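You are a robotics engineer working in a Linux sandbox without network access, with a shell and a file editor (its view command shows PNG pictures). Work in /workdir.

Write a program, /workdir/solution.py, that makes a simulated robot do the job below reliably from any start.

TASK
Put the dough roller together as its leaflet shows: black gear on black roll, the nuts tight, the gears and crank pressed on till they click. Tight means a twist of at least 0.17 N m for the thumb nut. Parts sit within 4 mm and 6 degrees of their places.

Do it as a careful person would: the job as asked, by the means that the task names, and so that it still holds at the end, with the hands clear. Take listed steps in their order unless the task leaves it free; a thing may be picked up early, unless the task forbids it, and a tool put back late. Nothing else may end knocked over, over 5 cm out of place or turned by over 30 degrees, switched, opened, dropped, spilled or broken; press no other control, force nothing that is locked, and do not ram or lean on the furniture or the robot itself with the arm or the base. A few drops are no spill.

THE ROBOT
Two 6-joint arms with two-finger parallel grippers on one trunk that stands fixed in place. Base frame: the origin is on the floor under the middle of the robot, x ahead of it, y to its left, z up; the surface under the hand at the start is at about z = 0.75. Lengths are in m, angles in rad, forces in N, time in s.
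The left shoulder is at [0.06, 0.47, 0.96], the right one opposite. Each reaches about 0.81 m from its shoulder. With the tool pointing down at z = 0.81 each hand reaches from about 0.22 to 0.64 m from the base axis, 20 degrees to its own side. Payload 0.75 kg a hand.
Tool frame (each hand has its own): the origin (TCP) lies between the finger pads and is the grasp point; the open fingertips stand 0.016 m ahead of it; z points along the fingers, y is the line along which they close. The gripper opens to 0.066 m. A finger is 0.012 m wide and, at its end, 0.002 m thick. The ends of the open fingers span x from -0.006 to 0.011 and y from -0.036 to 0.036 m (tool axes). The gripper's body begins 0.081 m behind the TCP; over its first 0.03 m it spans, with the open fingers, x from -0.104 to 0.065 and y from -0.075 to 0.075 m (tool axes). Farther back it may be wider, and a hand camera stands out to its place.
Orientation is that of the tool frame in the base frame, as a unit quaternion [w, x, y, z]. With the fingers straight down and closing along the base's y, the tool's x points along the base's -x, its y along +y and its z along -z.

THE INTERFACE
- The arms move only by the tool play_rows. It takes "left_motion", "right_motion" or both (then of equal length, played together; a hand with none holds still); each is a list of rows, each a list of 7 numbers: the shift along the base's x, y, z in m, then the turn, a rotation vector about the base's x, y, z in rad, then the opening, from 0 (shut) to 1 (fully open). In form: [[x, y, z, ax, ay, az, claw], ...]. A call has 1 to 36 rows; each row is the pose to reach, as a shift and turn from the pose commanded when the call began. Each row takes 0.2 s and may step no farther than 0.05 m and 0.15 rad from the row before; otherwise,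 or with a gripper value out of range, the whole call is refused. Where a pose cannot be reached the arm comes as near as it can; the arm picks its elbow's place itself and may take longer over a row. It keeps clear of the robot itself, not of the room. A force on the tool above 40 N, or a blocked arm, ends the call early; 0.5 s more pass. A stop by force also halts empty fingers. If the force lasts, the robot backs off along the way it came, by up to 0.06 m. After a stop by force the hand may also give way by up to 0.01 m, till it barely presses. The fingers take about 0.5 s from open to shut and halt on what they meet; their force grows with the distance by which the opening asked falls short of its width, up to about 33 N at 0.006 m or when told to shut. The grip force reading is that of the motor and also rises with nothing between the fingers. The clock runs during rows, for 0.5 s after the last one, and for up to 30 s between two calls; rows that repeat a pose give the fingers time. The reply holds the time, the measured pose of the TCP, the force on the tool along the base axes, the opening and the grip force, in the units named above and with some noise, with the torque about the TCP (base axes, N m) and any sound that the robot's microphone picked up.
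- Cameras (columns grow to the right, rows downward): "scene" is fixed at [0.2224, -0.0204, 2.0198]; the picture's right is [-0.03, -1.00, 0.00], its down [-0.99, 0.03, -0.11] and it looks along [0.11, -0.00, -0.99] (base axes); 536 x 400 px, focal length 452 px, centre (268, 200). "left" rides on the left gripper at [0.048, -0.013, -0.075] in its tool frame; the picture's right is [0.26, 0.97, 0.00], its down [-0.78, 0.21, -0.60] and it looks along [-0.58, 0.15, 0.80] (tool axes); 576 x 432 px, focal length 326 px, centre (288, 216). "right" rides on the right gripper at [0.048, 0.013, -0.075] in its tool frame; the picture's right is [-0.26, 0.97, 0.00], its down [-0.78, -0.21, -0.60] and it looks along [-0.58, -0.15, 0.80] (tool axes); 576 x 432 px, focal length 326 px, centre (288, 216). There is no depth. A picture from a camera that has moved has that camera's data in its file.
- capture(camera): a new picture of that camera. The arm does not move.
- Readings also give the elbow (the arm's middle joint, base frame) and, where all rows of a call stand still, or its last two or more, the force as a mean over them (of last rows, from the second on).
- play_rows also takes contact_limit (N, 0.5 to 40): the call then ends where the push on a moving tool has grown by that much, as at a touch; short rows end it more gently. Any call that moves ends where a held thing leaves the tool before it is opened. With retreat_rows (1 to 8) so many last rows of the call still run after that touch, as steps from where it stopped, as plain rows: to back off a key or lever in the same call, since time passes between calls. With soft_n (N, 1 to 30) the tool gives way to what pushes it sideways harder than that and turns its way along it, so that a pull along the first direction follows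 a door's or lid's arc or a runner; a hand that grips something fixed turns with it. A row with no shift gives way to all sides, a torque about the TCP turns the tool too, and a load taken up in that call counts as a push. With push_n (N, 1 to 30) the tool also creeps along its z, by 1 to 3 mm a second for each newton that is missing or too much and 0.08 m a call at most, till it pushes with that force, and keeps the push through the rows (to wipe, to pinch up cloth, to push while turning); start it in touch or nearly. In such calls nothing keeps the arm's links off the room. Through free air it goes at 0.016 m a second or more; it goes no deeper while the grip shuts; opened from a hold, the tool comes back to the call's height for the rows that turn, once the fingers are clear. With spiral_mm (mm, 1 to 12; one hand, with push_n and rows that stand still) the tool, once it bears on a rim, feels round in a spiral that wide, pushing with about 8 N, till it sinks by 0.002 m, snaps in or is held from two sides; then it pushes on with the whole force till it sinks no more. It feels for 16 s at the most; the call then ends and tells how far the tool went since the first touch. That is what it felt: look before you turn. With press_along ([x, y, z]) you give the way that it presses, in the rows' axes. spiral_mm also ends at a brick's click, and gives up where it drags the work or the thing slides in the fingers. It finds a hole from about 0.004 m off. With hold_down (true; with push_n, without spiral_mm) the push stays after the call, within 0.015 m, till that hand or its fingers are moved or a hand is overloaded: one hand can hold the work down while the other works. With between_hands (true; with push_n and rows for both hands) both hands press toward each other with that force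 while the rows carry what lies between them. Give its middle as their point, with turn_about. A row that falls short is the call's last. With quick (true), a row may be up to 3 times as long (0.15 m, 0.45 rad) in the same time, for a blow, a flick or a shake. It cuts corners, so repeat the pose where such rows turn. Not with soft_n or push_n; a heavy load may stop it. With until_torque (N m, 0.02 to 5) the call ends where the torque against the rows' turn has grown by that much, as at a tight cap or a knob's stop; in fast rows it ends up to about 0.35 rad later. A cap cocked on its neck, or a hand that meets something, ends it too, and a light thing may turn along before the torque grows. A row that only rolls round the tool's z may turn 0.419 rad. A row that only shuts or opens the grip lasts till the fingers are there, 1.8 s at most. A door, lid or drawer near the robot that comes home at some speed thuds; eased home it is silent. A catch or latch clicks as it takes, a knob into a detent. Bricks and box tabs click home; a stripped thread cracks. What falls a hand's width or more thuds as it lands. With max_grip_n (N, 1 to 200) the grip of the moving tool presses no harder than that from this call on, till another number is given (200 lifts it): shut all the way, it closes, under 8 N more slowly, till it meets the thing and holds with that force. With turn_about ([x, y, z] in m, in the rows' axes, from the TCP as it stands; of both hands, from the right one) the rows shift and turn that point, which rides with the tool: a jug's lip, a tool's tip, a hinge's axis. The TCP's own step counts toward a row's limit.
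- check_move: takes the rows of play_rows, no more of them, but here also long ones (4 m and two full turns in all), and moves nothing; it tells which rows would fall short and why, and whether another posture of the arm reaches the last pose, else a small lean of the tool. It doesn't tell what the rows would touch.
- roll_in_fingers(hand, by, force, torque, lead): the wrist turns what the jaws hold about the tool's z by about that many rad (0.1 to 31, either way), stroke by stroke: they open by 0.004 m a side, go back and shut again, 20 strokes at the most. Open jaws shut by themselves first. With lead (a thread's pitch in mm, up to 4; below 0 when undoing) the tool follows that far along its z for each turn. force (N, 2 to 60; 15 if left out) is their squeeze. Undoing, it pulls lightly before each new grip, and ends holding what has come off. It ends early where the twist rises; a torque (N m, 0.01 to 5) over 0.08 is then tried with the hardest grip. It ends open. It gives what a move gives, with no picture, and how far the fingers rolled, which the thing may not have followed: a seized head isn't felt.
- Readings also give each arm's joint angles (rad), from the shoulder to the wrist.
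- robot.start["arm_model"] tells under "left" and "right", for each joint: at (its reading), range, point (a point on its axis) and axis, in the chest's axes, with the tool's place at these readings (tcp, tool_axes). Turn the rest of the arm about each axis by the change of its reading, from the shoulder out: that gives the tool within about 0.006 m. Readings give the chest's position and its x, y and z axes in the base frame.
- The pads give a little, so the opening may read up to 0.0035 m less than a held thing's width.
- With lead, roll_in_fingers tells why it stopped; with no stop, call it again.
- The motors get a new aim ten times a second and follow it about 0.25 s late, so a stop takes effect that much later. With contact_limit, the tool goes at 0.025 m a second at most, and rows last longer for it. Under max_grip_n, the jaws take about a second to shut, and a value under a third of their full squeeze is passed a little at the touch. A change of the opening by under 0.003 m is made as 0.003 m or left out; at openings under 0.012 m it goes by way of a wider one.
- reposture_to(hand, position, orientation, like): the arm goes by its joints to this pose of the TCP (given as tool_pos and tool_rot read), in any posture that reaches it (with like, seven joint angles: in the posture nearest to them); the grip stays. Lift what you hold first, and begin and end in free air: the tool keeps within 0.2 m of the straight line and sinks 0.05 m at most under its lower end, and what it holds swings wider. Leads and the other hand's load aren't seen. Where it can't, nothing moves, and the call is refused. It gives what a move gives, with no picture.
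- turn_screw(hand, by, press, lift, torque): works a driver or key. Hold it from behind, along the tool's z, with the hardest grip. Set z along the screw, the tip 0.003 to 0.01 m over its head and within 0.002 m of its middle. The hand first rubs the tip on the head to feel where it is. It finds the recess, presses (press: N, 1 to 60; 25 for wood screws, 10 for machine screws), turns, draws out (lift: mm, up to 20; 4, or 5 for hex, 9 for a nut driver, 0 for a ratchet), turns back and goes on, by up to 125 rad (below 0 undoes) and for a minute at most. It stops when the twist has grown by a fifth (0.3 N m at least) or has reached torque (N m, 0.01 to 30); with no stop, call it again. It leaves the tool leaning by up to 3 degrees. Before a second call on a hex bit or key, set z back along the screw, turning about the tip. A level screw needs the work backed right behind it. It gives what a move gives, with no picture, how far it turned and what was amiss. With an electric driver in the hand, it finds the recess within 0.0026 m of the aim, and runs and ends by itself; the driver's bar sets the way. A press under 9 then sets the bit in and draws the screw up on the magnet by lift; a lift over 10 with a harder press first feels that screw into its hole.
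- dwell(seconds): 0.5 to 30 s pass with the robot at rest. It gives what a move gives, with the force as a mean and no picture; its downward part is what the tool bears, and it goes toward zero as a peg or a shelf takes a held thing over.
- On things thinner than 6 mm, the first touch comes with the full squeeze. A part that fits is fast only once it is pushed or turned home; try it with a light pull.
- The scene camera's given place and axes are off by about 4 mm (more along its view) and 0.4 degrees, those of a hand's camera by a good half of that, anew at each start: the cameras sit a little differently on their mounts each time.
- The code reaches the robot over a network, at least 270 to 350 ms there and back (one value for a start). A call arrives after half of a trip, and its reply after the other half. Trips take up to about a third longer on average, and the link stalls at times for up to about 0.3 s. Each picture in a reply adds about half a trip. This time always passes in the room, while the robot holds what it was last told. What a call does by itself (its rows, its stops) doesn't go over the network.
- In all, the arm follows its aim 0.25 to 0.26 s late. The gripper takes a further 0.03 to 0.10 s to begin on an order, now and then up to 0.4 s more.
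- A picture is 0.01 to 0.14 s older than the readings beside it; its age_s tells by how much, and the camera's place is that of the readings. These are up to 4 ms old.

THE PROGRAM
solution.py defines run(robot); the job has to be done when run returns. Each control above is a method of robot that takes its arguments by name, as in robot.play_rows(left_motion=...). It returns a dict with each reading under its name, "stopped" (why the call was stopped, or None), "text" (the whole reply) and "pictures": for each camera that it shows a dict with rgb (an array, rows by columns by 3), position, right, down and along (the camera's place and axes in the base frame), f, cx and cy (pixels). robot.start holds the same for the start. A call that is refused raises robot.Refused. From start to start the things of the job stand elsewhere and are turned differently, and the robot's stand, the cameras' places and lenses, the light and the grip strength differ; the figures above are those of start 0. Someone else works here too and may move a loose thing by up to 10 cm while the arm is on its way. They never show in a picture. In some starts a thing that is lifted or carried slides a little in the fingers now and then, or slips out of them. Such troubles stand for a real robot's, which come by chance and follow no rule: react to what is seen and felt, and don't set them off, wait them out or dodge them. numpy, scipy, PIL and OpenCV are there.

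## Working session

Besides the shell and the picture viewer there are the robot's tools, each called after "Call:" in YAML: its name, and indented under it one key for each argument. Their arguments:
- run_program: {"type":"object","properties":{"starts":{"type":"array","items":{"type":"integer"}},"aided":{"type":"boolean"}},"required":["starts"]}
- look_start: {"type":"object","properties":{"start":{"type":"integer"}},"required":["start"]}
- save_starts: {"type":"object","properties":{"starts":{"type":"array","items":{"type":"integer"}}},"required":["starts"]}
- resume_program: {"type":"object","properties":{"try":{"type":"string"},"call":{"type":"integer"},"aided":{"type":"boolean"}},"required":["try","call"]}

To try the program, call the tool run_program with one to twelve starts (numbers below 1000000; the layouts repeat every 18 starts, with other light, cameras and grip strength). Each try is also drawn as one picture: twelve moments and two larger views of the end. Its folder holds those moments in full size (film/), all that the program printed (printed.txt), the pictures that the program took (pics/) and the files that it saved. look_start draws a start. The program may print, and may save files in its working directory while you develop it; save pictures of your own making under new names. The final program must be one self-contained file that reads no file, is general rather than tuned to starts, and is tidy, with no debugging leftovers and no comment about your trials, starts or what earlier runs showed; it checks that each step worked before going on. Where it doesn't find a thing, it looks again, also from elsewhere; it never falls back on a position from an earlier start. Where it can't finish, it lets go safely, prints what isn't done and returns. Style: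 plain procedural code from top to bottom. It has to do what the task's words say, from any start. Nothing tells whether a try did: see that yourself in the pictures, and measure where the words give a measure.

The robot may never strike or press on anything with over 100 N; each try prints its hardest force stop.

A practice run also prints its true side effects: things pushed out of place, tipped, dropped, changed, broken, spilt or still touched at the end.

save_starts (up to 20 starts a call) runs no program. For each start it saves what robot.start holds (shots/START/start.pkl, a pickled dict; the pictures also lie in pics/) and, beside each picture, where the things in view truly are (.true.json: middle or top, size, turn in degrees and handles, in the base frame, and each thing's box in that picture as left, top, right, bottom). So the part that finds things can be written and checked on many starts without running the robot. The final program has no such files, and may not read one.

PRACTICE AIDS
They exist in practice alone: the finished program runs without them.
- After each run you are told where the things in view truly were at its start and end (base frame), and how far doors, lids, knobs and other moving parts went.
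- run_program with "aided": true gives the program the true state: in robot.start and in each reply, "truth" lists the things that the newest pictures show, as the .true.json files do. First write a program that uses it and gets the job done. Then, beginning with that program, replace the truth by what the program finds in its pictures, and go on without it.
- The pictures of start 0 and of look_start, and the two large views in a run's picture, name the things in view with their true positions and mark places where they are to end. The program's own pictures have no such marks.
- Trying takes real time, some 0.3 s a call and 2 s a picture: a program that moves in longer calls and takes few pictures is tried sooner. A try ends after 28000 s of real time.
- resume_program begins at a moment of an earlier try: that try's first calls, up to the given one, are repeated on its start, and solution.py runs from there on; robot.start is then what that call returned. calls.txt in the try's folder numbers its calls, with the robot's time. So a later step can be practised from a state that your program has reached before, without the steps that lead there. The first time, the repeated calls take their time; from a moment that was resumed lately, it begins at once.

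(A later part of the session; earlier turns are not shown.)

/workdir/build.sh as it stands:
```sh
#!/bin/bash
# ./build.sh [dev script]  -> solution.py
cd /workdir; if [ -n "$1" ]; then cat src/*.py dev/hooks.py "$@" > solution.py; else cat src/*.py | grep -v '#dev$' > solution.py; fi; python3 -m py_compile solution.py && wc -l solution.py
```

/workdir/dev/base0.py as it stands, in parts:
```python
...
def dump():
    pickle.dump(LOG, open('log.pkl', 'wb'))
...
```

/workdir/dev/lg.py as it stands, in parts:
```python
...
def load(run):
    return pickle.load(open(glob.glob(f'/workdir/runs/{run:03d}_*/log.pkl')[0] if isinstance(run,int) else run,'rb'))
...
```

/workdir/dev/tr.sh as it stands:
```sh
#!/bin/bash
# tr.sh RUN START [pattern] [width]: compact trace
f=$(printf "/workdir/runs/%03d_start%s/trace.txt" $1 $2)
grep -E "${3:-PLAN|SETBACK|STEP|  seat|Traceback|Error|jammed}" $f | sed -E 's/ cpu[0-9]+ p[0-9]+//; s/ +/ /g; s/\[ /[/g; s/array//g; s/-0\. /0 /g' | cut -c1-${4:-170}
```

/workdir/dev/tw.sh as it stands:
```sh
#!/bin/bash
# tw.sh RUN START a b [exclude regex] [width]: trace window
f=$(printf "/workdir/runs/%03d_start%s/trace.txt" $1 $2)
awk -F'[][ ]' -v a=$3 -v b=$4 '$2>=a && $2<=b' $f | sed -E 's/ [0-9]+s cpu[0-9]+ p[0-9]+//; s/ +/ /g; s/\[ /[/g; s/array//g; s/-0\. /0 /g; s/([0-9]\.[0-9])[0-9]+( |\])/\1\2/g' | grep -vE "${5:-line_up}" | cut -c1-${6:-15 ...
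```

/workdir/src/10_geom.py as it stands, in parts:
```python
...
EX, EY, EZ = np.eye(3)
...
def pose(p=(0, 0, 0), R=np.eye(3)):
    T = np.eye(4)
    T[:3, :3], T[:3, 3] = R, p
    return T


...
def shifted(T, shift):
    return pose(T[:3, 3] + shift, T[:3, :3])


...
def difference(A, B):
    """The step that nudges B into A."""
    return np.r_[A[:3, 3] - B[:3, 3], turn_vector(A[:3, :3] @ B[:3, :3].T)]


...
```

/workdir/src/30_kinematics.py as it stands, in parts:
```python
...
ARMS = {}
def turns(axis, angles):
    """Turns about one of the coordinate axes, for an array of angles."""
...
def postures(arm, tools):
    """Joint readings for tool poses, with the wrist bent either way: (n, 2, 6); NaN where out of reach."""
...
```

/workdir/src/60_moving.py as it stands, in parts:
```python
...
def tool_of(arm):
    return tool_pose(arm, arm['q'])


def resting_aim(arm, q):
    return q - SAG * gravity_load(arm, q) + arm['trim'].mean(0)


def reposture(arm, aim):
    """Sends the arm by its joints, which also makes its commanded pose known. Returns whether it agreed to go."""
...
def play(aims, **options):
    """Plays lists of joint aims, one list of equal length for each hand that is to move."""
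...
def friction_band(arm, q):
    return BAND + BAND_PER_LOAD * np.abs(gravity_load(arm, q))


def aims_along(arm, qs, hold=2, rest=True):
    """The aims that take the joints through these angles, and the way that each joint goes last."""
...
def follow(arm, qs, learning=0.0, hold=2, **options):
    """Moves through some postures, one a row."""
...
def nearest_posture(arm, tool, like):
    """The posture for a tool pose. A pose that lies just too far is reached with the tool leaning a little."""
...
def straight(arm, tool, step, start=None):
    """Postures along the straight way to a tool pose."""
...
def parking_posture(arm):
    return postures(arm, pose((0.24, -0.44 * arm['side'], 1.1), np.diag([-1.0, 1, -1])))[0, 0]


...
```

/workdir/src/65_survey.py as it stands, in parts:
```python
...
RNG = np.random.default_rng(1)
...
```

```bash
cd /workdir && for s in 7 9 10 11 12 13 14 15 16 17; do echo "== $s"; dev/tr.sh 21 $s 'STEP tray|entry tray|second look|  seat' 150 | awk '/STEP tray done/{print;exit} {print}' | head -14; done
```

```text
== 7
[187 470s] entry tray 0 43.4 seen (-0.8 -0.5 42.8) of 3.0
[208 513s] entry tray 1 59.3 seen (-1.4 -0.1 58.7) of 3.0
[214 524s] second look 0.64 [434 383 0] [0.59 0.74 0. ] [0.15 -0.98 0.62 1.11 1.11 -0.35] at [399. 13. 855.] up [0.04 -0.03 1. ] err [-1. 4. -1.] tilt
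[230 562s] entry tray 2 63.1 seen (-1.6 0.3 63.1) of 3.0
[244 592s] entry tray 3 77.2 seen (0.3 1.4 77.2) of 3.0
[257 621s] entry tray 4 71.5 seen (-1.9 2.9 71.5) of 3.0
[286 675s] entry tray 5 65.9 seen (-2.2 -1.0 65.9) of 3.0
[310 723s] entry tray 6 62.0 seen (0.3 -1.2 62.0) of 3.0
[370 849s] entry tray 0 21.1 seen (-0.3 -0.4 20.8) of 3.0
[392 895s] entry tray 1 60.6 seen (-0.7 0.4 60.6) of 3.0
[398 910s] second look 0.66 [387 372 0] [0.61 0.77 0. ] [-0.72 -0.84 -1.23 0.05 -0.46 0.46] at [400. 14. 850.] up [0 0 1.] err [-1. 6. 0.] tilt 1
[437 982s] entry tray 2 0.1 seen (-0.7 1.3 -1.0) of 3.0
[443 992s] seat 0.73 0.68 [158 339] [0.33 1.58 0.22 0.02 0.1 -0.23] truth (([0.9, 2. , 0.5]), 0, None)
[443 992s] STEP tray done
== 9
[208 524s] entry tray 0 3.0 seen (-0.1 1.8 5.1) of 3.0
[242 591s] entry tray 1 -2.8 seen (6.8 0.7 -0.0) of 3.0
[248 604s] seat 0.67 0.67 [186 403] [-0.7 -0.33 0. -0.09 0.22 0.94] truth (([-1. , 1. , 0.5]), 0, None)
[248 604s] STEP tray done
== 10
[175 442s] entry tray 0 6.0 seen (1.6 0.7 5.4) of 3.0
[189 474s] entry tray 1 74.5 seen (-2.7 0.8 74.6) of 3.0
[196 496s] second look 0.79 [312 0] [0.8 0. ] [4.28 -0.84 -6.01 -1.9 -1.85 -0.46] at [409. -7. 846.] up [-0.05 0.03 1. ] err [2. 5. 0.] tilt 4
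[226 552s] entry tray 2 2.3 seen (1.8 2.1 2.1) of 3.0
[232 562s] seat 0.7 0.7 [232 451] [2.96 1.8 -0.45 -0.4 -0.34 0 ] truth (([1. , 1. , 0.5]), 0, None)
[236 571s] seat 0.72 0.72 [207 453 342 412] [2.76 1.99 -0.31 -0.38 -0.36 -0.03] truth (([1. , 1. , 0.5]), 0, None)
[236 571s] STEP tray NOT DONE
[271 646s] entry tray 0 12.1 seen (8.3 0.5 12.1) of 3.0
== 11
[222 580s] entry tray 0 9.9 seen (-5.3 1.8 8.4) of 3.0
[241 622s] entry tray 1 75.4 seen (-1.8 -1.1 75.4) of 3.0
[247 633s] second look 0.56 [437 429 0] [0.55 0.62 0. ] [8.08 -1.54 -5. -2.11 -2.2 0.45] at [398. 1. 848.] up [-0.09 0.03 1. ] err [2. -5. 3.] tilt 9
[295 729s] entry tray 2 3.5 seen (2.1 0.2 2.8) of 3.0
[301 739s] seat 0.75 0.75 [199 392] [-0.6 1.14 -0.55 -0.12 -0.23 -0.74] truth (([-1.1, 2. , 0.5]), 0, None)
[301 739s] STEP tray done
== 12
[178 452s] entry tray 0 19.3 seen (-0.9 0.3 19.3) of 3.0
[205 508s] entry tray 1 17.6 seen (-1.0 0.7 17.6) of 3.0
[213 530s] second look 0.53 [248 336 41] [0.46 0.6 0.65] [-0.52 -0.5 0.63 -2.51 0.62 1.08] at [414. 5. 851.] up [0.02 0.04 1. ] err [0. 1. 6.] tilt 8
[247 599s] entry tray 2 11.7 seen (-4.3 2.5 11.7) of 3.0
[278 661s] entry tray 3 75.6 seen (-1.0 1.6 75.6) of 3.0
[307 720s] entry tray 4 1.7 seen (-5.5 0.8 1.7) of 3.0
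[313 731s] seat 0.51 0.58 [124 262] [-0.19 -1.37 -3.31 -3.16 -0.59 -1.89] truth (([3. , 1. , 3.5]), 3, None)
[317 741s] seat 0.57 0.69 [149 346 380 450] [1.36 -0.06 0.61 -0.06 -1.74 -2.44] truth (([3. , 1. , 3.5]), 3, None)
[317 741s] STEP tray done
== 13
[207 510s] entry tray 0 3.2 seen (-1.4 2.2 4.6) of 3.0
[233 560s] entry tray 1 2.3 seen (-0.8 2.1 3.6) of 3.0
[239 570s] seat 0.74 0.74 [131 350] [-0.68 -0.58 -0.1 0.17 -0.22 -0.21] truth (([-1. , 0. , 0.5]), 0, None)
[239 570s] STEP tray done
== 14
[177 471s] entry tray 0 59.2 seen (-2.5 2.2 59.4) of 3.0
[213 539s] entry tray 1 12.2 seen (-1.1 1.2 12.2) of 3.0
[221 566s] second look 0.32 [227 341 0] [0.44 0.26 0. ] [3.32 -2.26 5.04 0.54 1.47 -0.49] at [376. -110. 852.] up [-0.03 0.02 1. ] err [-3. 2. -3.] ti
[251 627s] entry tray 2 17.9 seen (2.7 3.0 17.9) of 3.0
[278 681s] entry tray 3 20.8 seen (0.9 3.7 20.8) of 3.0
[309 742s] entry tray 4 16.2 seen (-0.7 3.7 16.2) of 3.0
[343 807s] entry tray 5 31.9 seen (-2.2 -0.7 31.9) of 3.0
[367 856s] entry tray 6 54.5 seen (0.7 -0.9 54.5) of 3.0
[480 1077s] entry tray 0 1.8 seen (0.5 -0.1 0.5) of 3.0
[486 1088s] seat 0.76 0.77 [198 436] [-1.34 1.41 0.33 0.3 -0.15 0.71] truth (([-2. , 1. , 0.5]), 0, None)
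[486 1088s] STEP tray done
== 15
[159 431s] entry tray 0 4.3 seen (-6.5 2.8 3.9) of 3.0
[205 521s] entry tray 1 6.2 seen (-0.4 1.5 6.2) of 3.0
[212 550s] second look 0.46 [332 333 0] [0.69 0.26 0. ] [1.03 0.55 1.41 1.49 -1.61 -0.67] at [374. -98. 857.] up [0.01 0.03 1. ] err [1. 6. 7.] tilt 7
[240 610s] entry tray 2 68.7 seen (0.8 1.0 68.7) of 3.0
[267 666s] entry tray 3 65.8 seen (2.7 0.8 65.8) of 3.0
[315 756s] entry tray 4 11.5 seen (-3.1 4.0 11.5) of 3.0
[353 832s] entry tray 5 25.3 seen (0.6 0.0 25.3) of 3.0
[381 892s] entry tray 6 46.5 seen (-0.7 -1.1 46.5) of 3.0
[443 1014s] entry tray 0 2.3 seen (-1.0 1.2 2.3) of 3.0
[449 1025s] seat 0.73 0.71 [154 392] [-1.42 1.94 0.12 0.42 -0.1 -0.07] truth (([-2. , 2. , 0.5]), 0, None)
[449 1025s] STEP tray done
== 16
[198 491s] entry tray 0 62.9 seen (0.2 -0.1 62.8) of 3.0
[232 556s] entry tray 1 3.7 seen (-3.3 2.2 3.0) of 3.0
[238 567s] seat 0.71 0.67 [169 395] [-1.7 1.86 0.51 0.43 0.13 0.08] truth (([-3.1, 1.9, 0.5]), 1, None)
[238 567s] STEP tray done
== 17
[185 494s] entry tray 0 7.0 seen (-2.3 -1.7 7.3) of 3.0
[215 556s] entry tray 1 18.7 seen (-3.4 0.1 19.3) of 3.0
[222 582s] second look 0.73 [355 299 0] [0.72 0.79 0. ] [-1.47 -0.62 -3.34 0.18 -14.59 0.88] at [523. -52. 842.] up [-0.35 0.01 0.94] err [-3. 2. -1.]
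[255 652s] entry tray 2 41.8 seen (5.4 0.9 41.7) of 3.0
[299 736s] entry tray 3 36.6 seen (-2.2 0.6 36.6) of 3.0
[335 805s] entry tray 4 74.2 seen (-4.1 2.6 75.3) of 3.0
[353 842s] entry tray 5 73.4 seen (-2.6 -2.6 74.0) of 3.0
[389 909s] entry tray 6 61.1 seen (1.6 -1.7 61.1) of 3.0
[501 1146s] entry tray 0 22.5 seen (-0.7 2.2 22.6) of 3.0
[526 1198s] entry tray 1 48.0 seen (0.0 1.3 48.1) of 3.0
[535 1226s] second look 0.63 [431 405 0] [0.7 0.67 0. ] [-3.18 -0.92 -1.24 -2.35 -0.3 -1.03] at [524. -51. 847.] up [-0.01 0.04 1. ] err [-2. 6. 1.] t
[564 1289s] entry tray 2 74.5 seen (2.2 3.9 74.6) of 3.0
[594 1347s] entry tray 3 23.9 seen (-1.0 3.9 25.2) of 3.0
[615 1391s] entry tray 4 76.4 seen (-2.2 3.6 76.5) of 3.0
```

```bash
cd /workdir && dev/tw.sh 21 7 150 232 'xxx' 260; python3 dev/sn.py 21 7 160-215,held,second 380
```

```text
[152] line_up 7 1.59
[155] at grasp [-0.4 -0.2 -0.2] 
[156] grip 1.9 of 4.2
[158] held 0.7 0.8 [43] 1 [-0.7 -0.1 -0.2 0.0 -0.0 0.0] [-1. -0.4 0.9 0.7 -1.8 -0.1] 1.9
[160] held 0.5 0.5 [43] 11 [-0.0 -0.3 -0.2 0.0 -0.0 -0.0] [-4.3 1.3 -4.6 -5.5 -14.1 -1.7] 1.9
[160] frame 0.5 0.5 [22] [0.5 -1.0 0.0 -0.0 -0.0 -0.0]
[169] line_up 7 1.62
[170] held 0.5 0.5 [43] 11 [-0.0 -0.2 -0.2 0.0 -0.0 -0.0] [-4.5 1.3 -4.5 -5.3 -14.3 -1.6] 1.9
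[170] frame 0.4 0.4 [21] [0.3 -0.2 0.1 -0.0 -0.0 0.0]
[170] line_up 0 0.4
[186] feel 3 (-0.5 -1.0 79.6) R(1.4 -0.5 79.1) (-3.6 -0.4 79.7) R(-1.9 0.9 78.2) (1.0 0.2 76.5) (0.9 -0.4 72.8) (1.5 -0.4 69.1) (-0.3 -0.1 65.7) (0.4 -0.2 60.9) (0.9 -0.4 57.2) (-2.6 1.5 57.6) R(-0.1 1.9 56.0) (0.6 -2.0 51.1) (-0.9 -1.5 48.5) (1.6 -2.4 43.6) (
[187] held 0.5 0.5 [43] 11 [-0.0 -0.3 -0.2 0.0 -0.0 -0.0] [-1.0 -0.5 0.2 0.4 0.3 -0.2] 1.9
[187] frame 0.4 0.4 [32] [1.1 -0.0 0.6 -0.0 -0.0 -0.0]
[187] entry tray 0 43.4 seen (-0.8 -0.5 42.8) of 3.0
[189] held 0.6 0.4 [45] 1 [0.3 -0.3 -0.5 -0.0 0.0 -0.1] [4.7 2.0 -5.1 -5.2 5.1 -0.7] 1.9
[189] frame 0.4 0.4 [20] [0.3 0.0 0.0 0. -0.0 0.0]
[196] line_up 7 0.45
[207] feel 3 (-1.1 0.6 81.6) R(0.8 1.1 79.5) (-1.1 1.8 78.9) R(1.1 3.7 77.2) (1.1 -0.4 73.1) (-1.8 1.7 73.0) R(-0.2 4.2 71.5) (1.7 -1.0 66.4) (-0.0 0.3 62.6) (1.2 -1.0 58.4) (-1.3 0.9 59.3)
[208] held 0.6 0.4 [45] 1 [0.3 -0.3 -0.5 -0.0 0.0 -0.1] [4.4 1.9 -4.3 -4.8 4.6 -0.8] 1.9
[208] frame 0.4 0.5 [34] [0.9 -0.1 0.6 -0.0 -0.0 -0.0]
[208] entry tray 1 59.3 seen (-1.4 -0.1 58.7) of 3.0
[214] held 0.6 0.5 [45] 1 [0.3 -0.3 -0.5 -0.0 0.0 -0.1] [3.4 1.9 -5.2 -5.2 3.5 -0.8] 1.9
[214] frame 0.6 0.6 [500 500 0] [-0.4 -0.5 -0.0 0 0 0.1]
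[214] second look 0.6 [434 383 0] [0.5 0.7 0. ] [0.1 -0.9 0.6 1.1 1.1 -0.3] at [399. 13. 855.] up [0.0 -0.0 1. ] err [-1. 4. -1.] tilt 4
[216] held 0.6 0.5 [46] 1 [0.3 -0.3 -0.5 -0.0 0.0 -0.1] [3.7 2.1 -6.1 -5.6 4.7 -0.4] 1.9
[216] frame 0.5 0.5 [21] [0.5 -0.0 0.0 0 -0.0 0.0]
[219] line_up 2 0.39
[229] feel 3 (1.0 -0.6 74.4) (0.4 -1.0 71.1) (-2.2 0.5 71.8) R(-0.5 0.7 69.9) (-0.6 0.2 69.9) R(1.1 1.9 68.7) (-1.8 1.6 69.9) R(0.7 3.4 68.1) (1.4 -1.3 62.6) (-1.5 0.3 63.2)
[230] held 0.6 0.4 [45] 1 [0.4 -0.3 -0.5 -0.0 0.0 -0.1] [4.4 2.3 -7.4 -6.3 6.5 0.0] 1.9
[230] frame 0.4 0.4 [18] [0.6 0.0 0.0 0. -0.0 0.0]
[230] entry tray 2 63.1 seen (-1.6 0.3 63.1) of 3.0
[232] held 0.6 0.4 [45] 1 [0.4 -0.3 -0.5 -0.0 0.0 -0.1] [4.4 1.9 -4.1 -4.8 4.2 -1.0] 1.9
[232] frame 0.4 0.4 [20] [0.8 0. 0.0 0. -0.0 0.0]
9
```

View /workdir/pics/m.png

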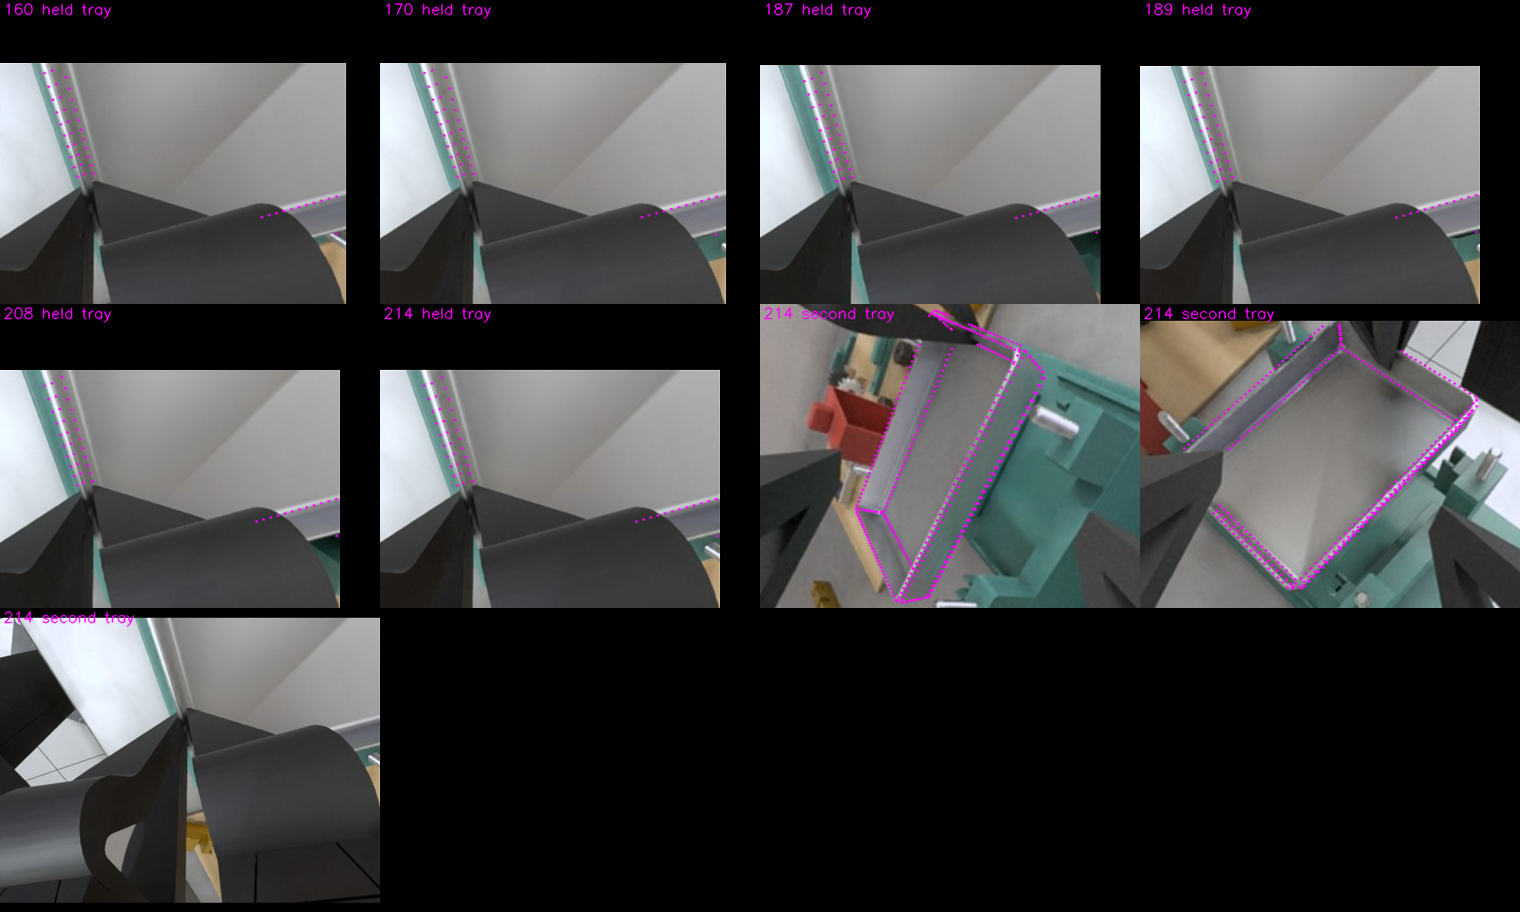

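```bash
cd /workdir && cp -r src bak/src_c11a && cat > dev/k3.py <<'EOF'
def experiment(robot):
    rec = []
    for arm in ARMS.values():
        reposture(arm, resting_aim(arm, arm['q']) - (0, 0.15, 0, 0, 0, 0))
        reposture(arm, resting_aim(arm, parking_posture(arm)))
    for arm in ARMS.values():
        top = pose((0.42, -0.08 * arm['side'], 1.02), turns(2, 0.8 * arm['side']) @ np.diag([-1.0, 1, -1]))
        q0 = nearest_posture(arm, top, postures(arm, top)[0, 0])
        reposture(arm, resting_aim(arm, q0))
        for name, stride, kick, n in (('a', 0.0035, 0, 20), ('b', 0.006, 0, 13), ('c', 0.0035, 0.006, 20), ('d', 0.0035, 0.012, 20), ('e', 0.0015, 0.008, 20), ('f', 0.012, 0, 7), ('a2', 0.0035, 0, 20)):
            follow(arm, straight(arm, top, 0.012))
            for k in range(n):
                z = tool_of(arm)[2, 3]
                goal = shifted(top, EZ * (z - stride - top[2, 3]))
                qs = straight(arm, goal, 0.0018)
                aims, ways = aims_along(arm, qs, 1)
                aims[0, 1] += kick * ways[1]
                before = arm['q']
                play({arm['hand']: aims})
                rec.append(dict(hand=arm['hand'], name=name, before=before, goal=qs[-1], after=arm['q'], aims=aims, err=difference(tool_of(arm), goal), rest=resting_aim(arm, before), band=friction_band(arm, before)))
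        for j in (1, 2):
            follow(arm, straight(arm, top, 0.012))
            for k in range(36):
                before = arm['q']; extra = RNG.uniform(-0.003, 0.014); s = 1 if k % 12 < 8 else -1
                rest = resting_aim(arm, before); aim = rest + np.eye(6)[j] * s * (friction_band(arm, before)[j] + extra)
                play({arm['hand']: np.array([aim, aim, aim, rest + np.eye(6)[j] * s * max(extra, 0)])})
                rec.append(dict(hand=arm['hand'], name='j%d' % j, before=before, after=arm['q'], extra=extra, s=s))
        reposture(arm, resting_aim(arm, parking_posture(arm)))
    pickle.dump(rec, open('rec.pkl', 'wb'))
EOF
./build.sh dev/k3.py && python3 dev/lint.py
```

```text
2749 solution.py
unused local axis in prism
unused local axis in mirrored
unused local v in make_shape
unused local M in postures
unused local s in postures
unused local tool in finger_poses
unused local width in finger_poses
unused local P in arm_balls
unused local shares in arm_balls
unused local shape in fit
unused local others in fit
unused local thing in sightings_of
unused local least in sightings_of
unused local names in things_named
unused local thing in all_but
unused local axis in resting_turns
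unused local yaws in resting_turns
unused local around in best_views
unused local others in judge
unused local skin in refined
unused local width in hand_points
unused local shares in hand_points
unused local origin in play
unused local axis in spin
unused local others in close_views
unused local cloud in cheapest_way
unused local A in between_poses
unused local B in between_poses
unused local stops in drag
unused local before in forget_frame
unused local name in truths
unused local way in where
unused local robot in experiment
unused ['FORCE_SECOND', 'SNAPS', 'TRUTH', 'across_x', 'pic', 'run', 'sys', 'truths']
```

Call:
run_program:
  starts: [7,12,14]

```text
start 7: the program ran to its end; ended at 719 s after 410 calls; force stops 0; side effects: none; picture: runs/022_start7/film.png
truly, at the start (base frame, m): roller frame middle [0.464, 0.044, 0.807], turned -96.0 degrees; flour catcher middle [0.57, -0.196, 0.767], turned -178.0 degrees; finger guard middle [0.705, 0.325, 0.752], turned -100.0 degrees; feed chute middle [0.633, 0.162, 0.765], turned 124.0 degrees; bearing block middle [0.29, -0.178, 0.771], turned -128.0 degrees; clamp bar middle [0.425, -0.53, 0.764], turned -120.0 degrees; bearing block middle [0.724, -0.286, 0.763], turned 4.0 degrees; clamp bar middle [0.375, -0.35, 0.768], turned -90.0 degrees; drive roll middle [0.315, 0.334, 0.779], turned -178.0 degrees; idler roll middle [0.376, 0.35, 0.779], turned -178.0 degrees; gear cover middle [0.44, -0.181, 0.814], turned -10.0 degrees; thumb nut middle [0.431, -0.286, 0.766], turned 91.0 degrees; thumb nut middle [0.564, -0.446, 0.766], turned -22.0 degrees; thumb nut middle [0.534, -0.599, 0.758], turned 148.0 degrees; thumb nut middle [0.368, -0.282, 0.766], turned -73.0 degrees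; white roll gear middle [0.445, -0.41, 0.775], turned -180.0 degrees
truly, at the end (base frame, m): roller frame middle [0.464, 0.044, 0.807], turned -96.0 degrees; flour catcher middle [0.57, -0.196, 0.767], turned -178.0 degrees; finger guard middle [0.705, 0.325, 0.752], turned -100.0 degrees; feed chute middle [0.633, 0.162, 0.765], turned 124.0 degrees; bearing block middle [0.29, -0.178, 0.771], turned -128.0 degrees; clamp bar middle [0.425, -0.53, 0.764], turned -120.0 degrees; bearing block middle [0.724, -0.286, 0.763], turned 4.0 degrees; clamp bar middle [0.375, -0.35, 0.768], turned -90.0 degrees; drive roll middle [0.315, 0.334, 0.779], turned -178.0 degrees; idler roll middle [0.376, 0.35, 0.779], turned -178.0 degrees; gear cover middle [0.44, -0.181, 0.814], turned -10.0 degrees; thumb nut middle [0.431, -0.286, 0.766], turned 91.0 degrees; thumb nut middle [0.564, -0.446, 0.766], turned -22.0 degrees; thumb nut middle [0.534, -0.599, 0.758], turned 148.0 degrees; thumb nut middle [0.368, -0.282, 0.766], turned -73.0 degrees; white roll gear middle [0.445, -0.41, 0.775], turned -180.0 degrees

start 12: the program ran to its end; ended at 740 s after 410 calls; force stops 0; side effects: none; picture: runs/022_start12/film.png
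truly, at the start (base frame, m): roller frame middle [0.548, 0.035, 0.807], turned -85.0 degrees; flour catcher middle [0.631, -0.186, 0.767], turned -58.0 degrees; finger guard middle [0.73, 0.306, 0.752], turned 88.0 degrees; feed chute middle [0.706, 0.173, 0.769], turned 60.0 degrees; bearing block middle [0.4, -0.057, 0.763], turned 22.0 degrees; clamp bar middle [0.41, -0.244, 0.768], turned -166.0 degrees; bearing block middle [0.442, -0.523, 0.767], turned -153.0 degrees; clamp bar middle [0.483, -0.345, 0.768], turned -90.0 degrees; drive roll middle [0.411, 0.321, 0.779], turned 178.0 degrees; idler roll middle [0.473, 0.333, 0.779], turned 178.0 degrees; gear cover middle [0.801, -0.405, 0.806], turned 131.0 degrees; thumb nut middle [0.603, -0.577, 0.758], turned -108.0 degrees; thumb nut middle [0.443, -0.435, 0.766], turned -88.0 degrees; thumb nut middle [0.621, -0.494, 0.766], turned -18.0 degrees; thumb nut middle [0.682, -0.392, 0.766], turned -180.0 degrees; white roll gear middle [0.553, -0.405, 0.775], turned 180.0 degrees
truly, at the end (base frame, m): roller frame middle [0.548, 0.035, 0.807], turned -85.0 degrees; flour catcher middle [0.631, -0.186, 0.767], turned -58.0 degrees; finger guard middle [0.73, 0.306, 0.752], turned 88.0 degrees; feed chute middle [0.706, 0.173, 0.769], turned 60.0 degrees; bearing block middle [0.4, -0.057, 0.763], turned 22.0 degrees; clamp bar middle [0.41, -0.244, 0.768], turned -166.0 degrees; bearing block middle [0.442, -0.523, 0.767], turned -153.0 degrees; clamp bar middle [0.483, -0.345, 0.768], turned -90.0 degrees; drive roll middle [0.411, 0.321, 0.779], turned 178.0 degrees; idler roll middle [0.473, 0.333, 0.779], turned 178.0 degrees; gear cover middle [0.801, -0.405, 0.806], turned 131.0 degrees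; thumb nut middle [0.603, -0.577, 0.758], turned -108.0 degrees; thumb nut middle [0.443, -0.435, 0.766], turned -88.0 degrees; thumb nut middle [0.621, -0.494, 0.766], turned -18.0 degrees; thumb nut middle [0.682, -0.392, 0.766], turned -180.0 degrees; white roll gear middle [0.553, -0.405, 0.775], turned 180.0 degrees

start 14: the program ran to its end; ended at 704 s after 410 calls; force stops 0; side effects: none; picture: runs/022_start14/film.png
truly, at the start (base frame, m): roller frame middle [0.455, -0.066, 0.807], turned -95.0 degrees; flour catcher middle [0.476, -0.332, 0.767], turned -179.0 degrees; finger guard middle [0.561, 0.342, 0.756], turned 5.0 degrees; feed chute middle [0.649, 0.297, 0.775], turned -6.0 degrees; bearing block middle [0.663, -0.288, 0.763], turned 50.0 degrees; clamp bar middle [0.512, -0.231, 0.76], turned 86.0 degrees; bearing block middle [0.302, -0.158, 0.763], turned -132.0 degrees; clamp bar middle [0.375, -0.45, 0.768], turned -90.0 degrees; drive roll middle [0.322, 0.236, 0.779], turned -178.0 degrees; idler roll middle [0.384, 0.252, 0.779], turned -178.0 degrees; gear cover middle [0.398, -0.682, 0.806], turned 112.0 degrees; thumb nut middle [0.266, -0.555, 0.758], turned -65.0 degrees; thumb nut middle [0.276, -0.436, 0.76], turned -170.0 degrees; thumb nut middle [0.522, -0.67, 0.758], turned 167.0 degrees; thumb nut middle [0.343, -0.581, 0.766], turned -116.0 degrees; white roll gear middle [0.445, -0.51, 0.775], turned 180.0 degrees
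truly, at the end (base frame, m): roller frame middle [0.455, -0.066, 0.807], turned -95.0 degrees; flour catcher middle [0.476, -0.332, 0.767], turned -179.0 degrees; finger guard middle [0.561, 0.342, 0.756], turned 5.0 degrees; feed chute middle [0.649, 0.297, 0.775], turned -6.0 degrees; bearing block middle [0.663, -0.288, 0.763], turned 50.0 degrees; clamp bar middle [0.512, -0.231, 0.76], turned 86.0 degrees; bearing block middle [0.302, -0.158, 0.763], turned -132.0 degrees; clamp bar middle [0.375, -0.45, 0.768], turned -90.0 degrees; drive roll middle [0.322, 0.236, 0.779], turned -178.0 degrees; idler roll middle [0.384, 0.252, 0.779], turned -178.0 degrees; gear cover middle [0.398, -0.682, 0.806], turned 112.0 degrees; thumb nut middle [0.266, -0.555, 0.758], turned -65.0 degrees; thumb nut middle [0.276, -0.436, 0.76], turned -170.0 degrees; thumb nut middle [0.522, -0.67, 0.758], turned 167.0 degrees; thumb nut middle [0.343, -0.581, 0.766], turned -116.0 degrees; white roll gear middle [0.445, -0.51, 0.775], turned 180.0 degrees
```

```bash
cd /workdir && cat > dev/k4.py <<'EOF'
import pickle,numpy as np
np.set_printoptions(precision=1,suppress=True,linewidth=220)
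for s in (7,12,14):
    R=pickle.load(open(f'runs/022_start{s}/rec.pkl','rb'))
    for h in ('left','right'):
        print('==',s,h)
        for n in ('a','a2','b','c','d','e','f'):
            r=[x for x in R if x['hand']==h and x['name']==n]
            e=np.array([x['err'] for x in r])*1000;d=np.array([(x['after']-x['goal']) for x in r])*1000
            print(n,'step2 %.1f'%(np.mean([x['goal'][1]-x['before'][1] for x in r])*1000),'lat %.1f max %.1f'%(np.sqrt((e[:,:2]**2).sum(1).mean()),np.hypot(e[:,0],e[:,1]).max()),'ez %.1f+-%.1f'%(e[:,2].mean(),e[:,2].std()),'dq',d.mean(0)[1:3],d.std(0)[1:3], *([d[:,1].round().astype(int)] if n in('a','a2') else []))
        for j in (1,2):
            r=sorted([x for x in R if x['hand']==h and x['name']=='j%d'%j],key=lambda x:x['extra'])
            for sg in (1,-1): print('j',j,sg,' '.join('%.0f:%.0f'%(x['extra']*1000,(x['after']-x['before'])[j]*1000*sg) for x in r if x['s']==sg))
EOF
python3 dev/k4.py
```

```text
== 7 left
a step2 -2.9 lat 0.7 max 1.2 ez -0.1+-2.1 dq [ 0.5 -0.3] [1.7 6.3] [ 4  4  3 -2  1  1 -2  0  1  1  2  1  1  0  0  0 -1 -1 -1 -2]
a2 step2 -2.6 lat 0.8 max 1.3 ez 0.3+-1.9 dq [ 0.7 -2.2] [2.8 8.8] [-3 -5 -1  1  2  4 -4  0  1  3  5  4  5  0  1  1  1  0  1 -3]
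b step2 0.6 lat 0.8 max 1.4 ez 0.4+-1.5 dq [-2.  2.] [4.  4.5]
c step2 -1.0 lat 0.8 max 1.2 ez -0.3+-1.8 dq [-1.2  3. ] [2.8 7.1]
d step2 -2.5 lat 0.8 max 1.4 ez -0.9+-2.2 dq [1.1 0.9] [4.1 5.2]
e step2 1.4 lat 0.7 max 1.5 ez 1.2+-1.9 dq [-1.5 -1.4] [6.2 9. ]
f step2 -3.1 lat 0.6 max 0.9 ez -0.1+-1.2 dq [-1.6  3.1] [2.5 4.9]
j 1 1 -1:-1 -1:0 -1:-1 -0:-0 0:1 1:-0 2:0 2:0 2:5 3:10 4:8 4:4 4:9 5:-0 6:9 6:5 6:4 9:2 10:2 11:2 13:16 13:22 13:14 13:7
j 1 -1 -3:1 2:1 5:10 6:7 6:7 7:6 8:22 10:11 10:5 10:1 13:12 14:22
j 2 1 -3:13 -2:-4 -2:-3 -2:5 -0:5 0:-0 0:-12 1:-3 1:18 2:15 2:13 5:17 6:14 7:10 8:13 8:11 8:9 9:12 9:18 10:4 11:2 11:5 11:11 11:20
j 2 -1 -0:1 5:7 5:-2 6:-2 6:0 10:-2 11:10 11:-1 12:16 12:8 12:7 13:8
== 7 right
a step2 -4.2 lat 0.7 max 1.4 ez -0.5+-2.0 dq [ 2.1 -2.1] [4.2 6.5] [-3  4  3  6  8  9 10 10  1  0  0  0  0 -1  0 -1  0  0 -1 -3]
a2 step2 -5.7 lat 1.1 max 1.7 ez -0.7+-1.7 dq [ 3.7 -4.2] [5.  7.8] [ 6  8 10 14 11  6  7  8  3  4  4  3  1 -1 -2 -3 -3 -2 -3  2]
b step2 -3.8 lat 0.9 max 1.6 ez -0.4+-2.1 dq [ 0.8 -0. ] [3.5 5.9]
c step2 0.2 lat 0.7 max 1.4 ez 0.1+-1.7 dq [-1.5  2.4] [1.6 6.8]
d step2 -0.1 lat 0.9 max 1.8 ez 0.3+-1.2 dq [-1.7  2.1] [3.3 7.1]
e step2 0.7 lat 0.7 max 1.2 ez -0.0+-2.1 dq [-1.8  3.4] [2.6 7.4]
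f step2 -5.3 lat 0.9 max 1.6 ez -0.7+-1.6 dq [ 1.9 -1.1] [3.8 6.6]
j 1 1 -3:4 -2:-1 -1:-0 -0:-1 0:2 2:3 3:3 3:-1 4:8 4:2 7:10 8:9 8:-2 8:1 8:5 9:0 9:3 11:11 11:8 11:11 12:9 12:3 12:19 13:1
j 1 -1 -3:1 0:1 1:-2 1:1 1:-1 3:4 4:3 4:0 6:10 8:6 10:-1 11:6
j 2 1 -2:-0 -1:4 -1:9 0:-1 1:-5 1:0 1:1 3:14 3:13 5:16 6:5 7:9 7:4 9:7 9:14 9:19 10:10 10:17 10:14 10:9 11:19 13:17 14:26 14:2
j 2 -1 -2:-0 -1:15 1:12 2:13 2:0 2:13 3:-14 4:3 5:-2 5:17 7:2 8:1
== 12 left
a step2 -4.2 lat 0.9 max 1.7 ez -1.2+-2.2 dq [ 2.4 -0.2] [4.3 4.5] [ 1  4 10  8 13  3  4  5  4  4  3  1  1  0 -1 -3  0 -1 -4 -4]
a2 step2 -1.6 lat 0.8 max 2.1 ez -1.3+-2.5 dq [0.2 4.2] [2.6 5.9] [ 1  1  5  3 -1  3  6  0  2  1  1  1  0 -2 -4 -4 -2 -2 -1 -3]
b step2 -3.7 lat 0.6 max 1.4 ez -0.8+-2.8 dq [1.4 0.2] [3.9 5.4]
c step2 0.4 lat 0.7 max 1.4 ez -0.5+-1.4 dq [-2.3  5.9] [2.4 6. ]
d step2 -0.7 lat 0.8 max 2.0 ez -0.9+-1.5 dq [-0.8  4.3] [2.8 4.6]
e step2 2.3 lat 0.9 max 1.7 ez 0.5+-2.4 dq [-2.6  3. ] [3.9 8. ]
f step2 -5.6 lat 0.8 max 1.3 ez -2.4+-0.5 dq [2.3 3.9] [4. 6.]
j 1 1 -1:0 -1:1 -1:-0 -0:-0 0:0 1:-1 2:1 2:-0 2:0 3:0 4:0 4:0 4:-1 5:-0 6:-0 6:1 6:-0 9:12 10:5 11:3 13:1 13:10 13:8 13:8
j 1 -1 -3:-0 2:6 5:4 6:13 6:12 7:6 8:2 10:18 10:3 10:1 13:22 14:12
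j 2 1 -3:1 -2:0 -2:7 -2:3 -0:0 0:4 0:-0 1:1 1:9 2:-0 2:2 5:18 6:24 7:17 8:12 8:18 8:12 9:9 9:14 10:13 11:16 11:24 11:7 11:21
j 2 -1 -0:4 5:8 5:7 6:4 6:-0 10:4 11:8 11:3 12:13 12:8 12:10 13:20
== 12 right
a step2 -3.1 lat 0.6 max 1.0 ez -0.1+-2.3 dq [ 1.3 -1.9] [1.9 5.1] [ 0  1  6  4  6  0  2  2  0  1  1  1  1  1  1  0  0  0  0 -1]
a2 step2 -1.1 lat 0.8 max 2.2 ez -1.0+-2.7 dq [-0.1  3.4] [3.1 6.4] [-4  0  5  2  3  7  2  4  2  1  1 -1 -1 -3 -3 -3 -3 -3 -3 -4]
b step2 -1.8 lat 0.9 max 1.3 ez 0.3+-2.1 dq [-0.5 -0.2] [4.1 7. ]
c step2 -1.2 lat 0.8 max 1.5 ez -0.4+-1.5 dq [-0.6  2.5] [3.4 5.2]
d step2 -0.4 lat 0.6 max 1.2 ez -0.4+-2.3 dq [-1.2  3.3] [4.  6.6]
e step2 -1.0 lat 0.5 max 0.8 ez -0.4+-1.9 dq [-0.7  2.7] [3.  5.7]
f step2 -2.5 lat 0.6 max 1.1 ez -0.8+-2.2 dq [-1.7  5.7] [4.1 8.1]
j 1 1 -3:0 -2:-0 -1:0 -0:-0 0:0 2:0 3:0 3:-0 4:0 4:0 7:-0 8:6 8:-0 8:9 8:11 9:13 9:1 11:9 11:14 11:11 12:14 12:5 12:7 13:17
j 1 -1 -3:1 0:2 1:7 1:6 1:0 3:7 4:3 4:3 6:1 8:9 10:10 11:12
j 2 1 -2:7 -1:3 -1:4 0:10 1:10 1:14 1:7 3:13 3:2 5:6 6:11 7:9 7:16 9:16 9:21 9:19 10:10 10:23 10:23 10:22 11:23 13:20 14:16 14:29
j 2 -1 -2:0 -1:1 1:0 2:1 2:-2 2:1 3:2 4:-3 5:-1 5:0 7:3 8:13
== 14 left
a step2 -1.9 lat 0.6 max 1.0 ez -0.2+-1.9 dq [ 0.6 -0.4] [2.4 5.3] [-3  3 -2  1  3  5  3  4  5  0  0  0  0 -1  0 -1 -2 -1 -2 -1]
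a2 step2 -1.8 lat 0.7 max 1.2 ez -0.1+-2.0 dq [0.2 0.2] [3.6 5.6] [-3  0  3  5  9  3  3  4 -5 -4 -4 -3 -3 -2 -1 -1 -1 -1  4  2]
b step2 -3.9 lat 0.4 max 0.8 ez 0.5+-1.1 dq [ 1.  -3.4] [1.5 3.6]
c step2 -0.9 lat 0.6 max 1.1 ez 1.0+-1.3 dq [-1.2 -1.2] [3.  6.4]
d step2 -0.6 lat 0.7 max 1.4 ez 0.3+-1.8 dq [-0.8  0.4] [3.6 5.6]
e step2 -0.3 lat 0.7 max 1.0 ez 0.1+-1.4 dq [-0.7  1. ] [3.  4.4]
f step2 -3.9 lat 0.6 max 1.0 ez -0.2+-1.7 dq [-1.3  2.9] [3.3 4.4]
j 1 1 -1:0 -1:5 -1:3 -0:1 0:-1 1:-1 2:13 2:4 2:13 3:3 4:1 4:18 4:8 5:2 6:8 6:8 6:6 9:5 10:2 11:13 13:23 13:19 13:17 13:21
j 1 -1 -3:7 2:-0 5:12 6:8 6:12 7:5 8:5 10:12 10:15 10:11 13:3 14:13
j 2 1 -3:2 -2:-2 -2:2 -2:-8 -0:-2 0:-9 0:-7 1:13 1:-2 2:-2 2:0 5:7 6:-5 7:-2 8:14 8:3 8:2 9:7 9:13 10:-2 11:-1 11:12 11:15 11:7
j 2 -1 -0:7 5:-4 5:3 6:23 6:12 10:9 11:9 11:16 12:11 12:16 12:8 13:2
== 14 right
a step2 -1.5 lat 0.7 max 1.1 ez -0.4+-1.6 dq [-0.3  1.9] [2.  5.7] [-4  4 -1  4  3 -3  0  0  1 -3 -2 -1 -1 -1 -1  1  0  0 -1 -1]
a2 step2 -4.6 lat 1.1 max 1.6 ez -0.1+-2.0 dq [ 2.9 -4.9] [3.8 6. ] [ 0  0  9  6 12  6  7  5  5  6  1  2  2  2 -2  0  0 -1 -1 -1]
b step2 -3.6 lat 0.8 max 1.1 ez -0.4+-1.1 dq [ 1.1 -0.7] [2.2 3.9]
c step2 -1.7 lat 0.8 max 1.6 ez 1.1+-1.3 dq [-0.4 -3. ] [2.9 6.9]
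d step2 -1.5 lat 0.7 max 1.4 ez 0.0+-1.3 dq [-0.1  0.2] [3.8 5.3]
e step2 -2.8 lat 0.9 max 2.2 ez 0.5+-2.0 dq [ 1.1 -3.7] [4.3 7.1]
f step2 -6.3 lat 1.0 max 1.4 ez 0.0+-1.1 dq [ 1.5 -2.8] [2.4 3.3]
j 1 1 -3:0 -2:10 -1:4 -0:17 0:10 2:9 3:8 3:12 4:1 4:9 7:1 8:12 8:8 8:19 8:12 9:25 9:8 11:30 11:18 11:16 12:35 12:29 12:12 13:18
j 1 -1 -3:-1 0:48 1:0 1:-0 1:6 3:-6 4:6 4:-2 6:-5 8:4 10:12 11:1
j 2 1 -2:-30 -1:-11 -1:-14 0:2 1:-2 1:-14 1:-27 3:6 3:-6 5:-10 6:-17 7:14 7:-15 9:-3 9:1 9:2 10:15 10:11 10:3 10:11 11:-0 13:4 14:-1 14:8
j 2 -1 -2:19 -1:24 1:5 2:-4 2:1 2:-8 3:9 4:7 5:5 5:17 7:6 8:14
```

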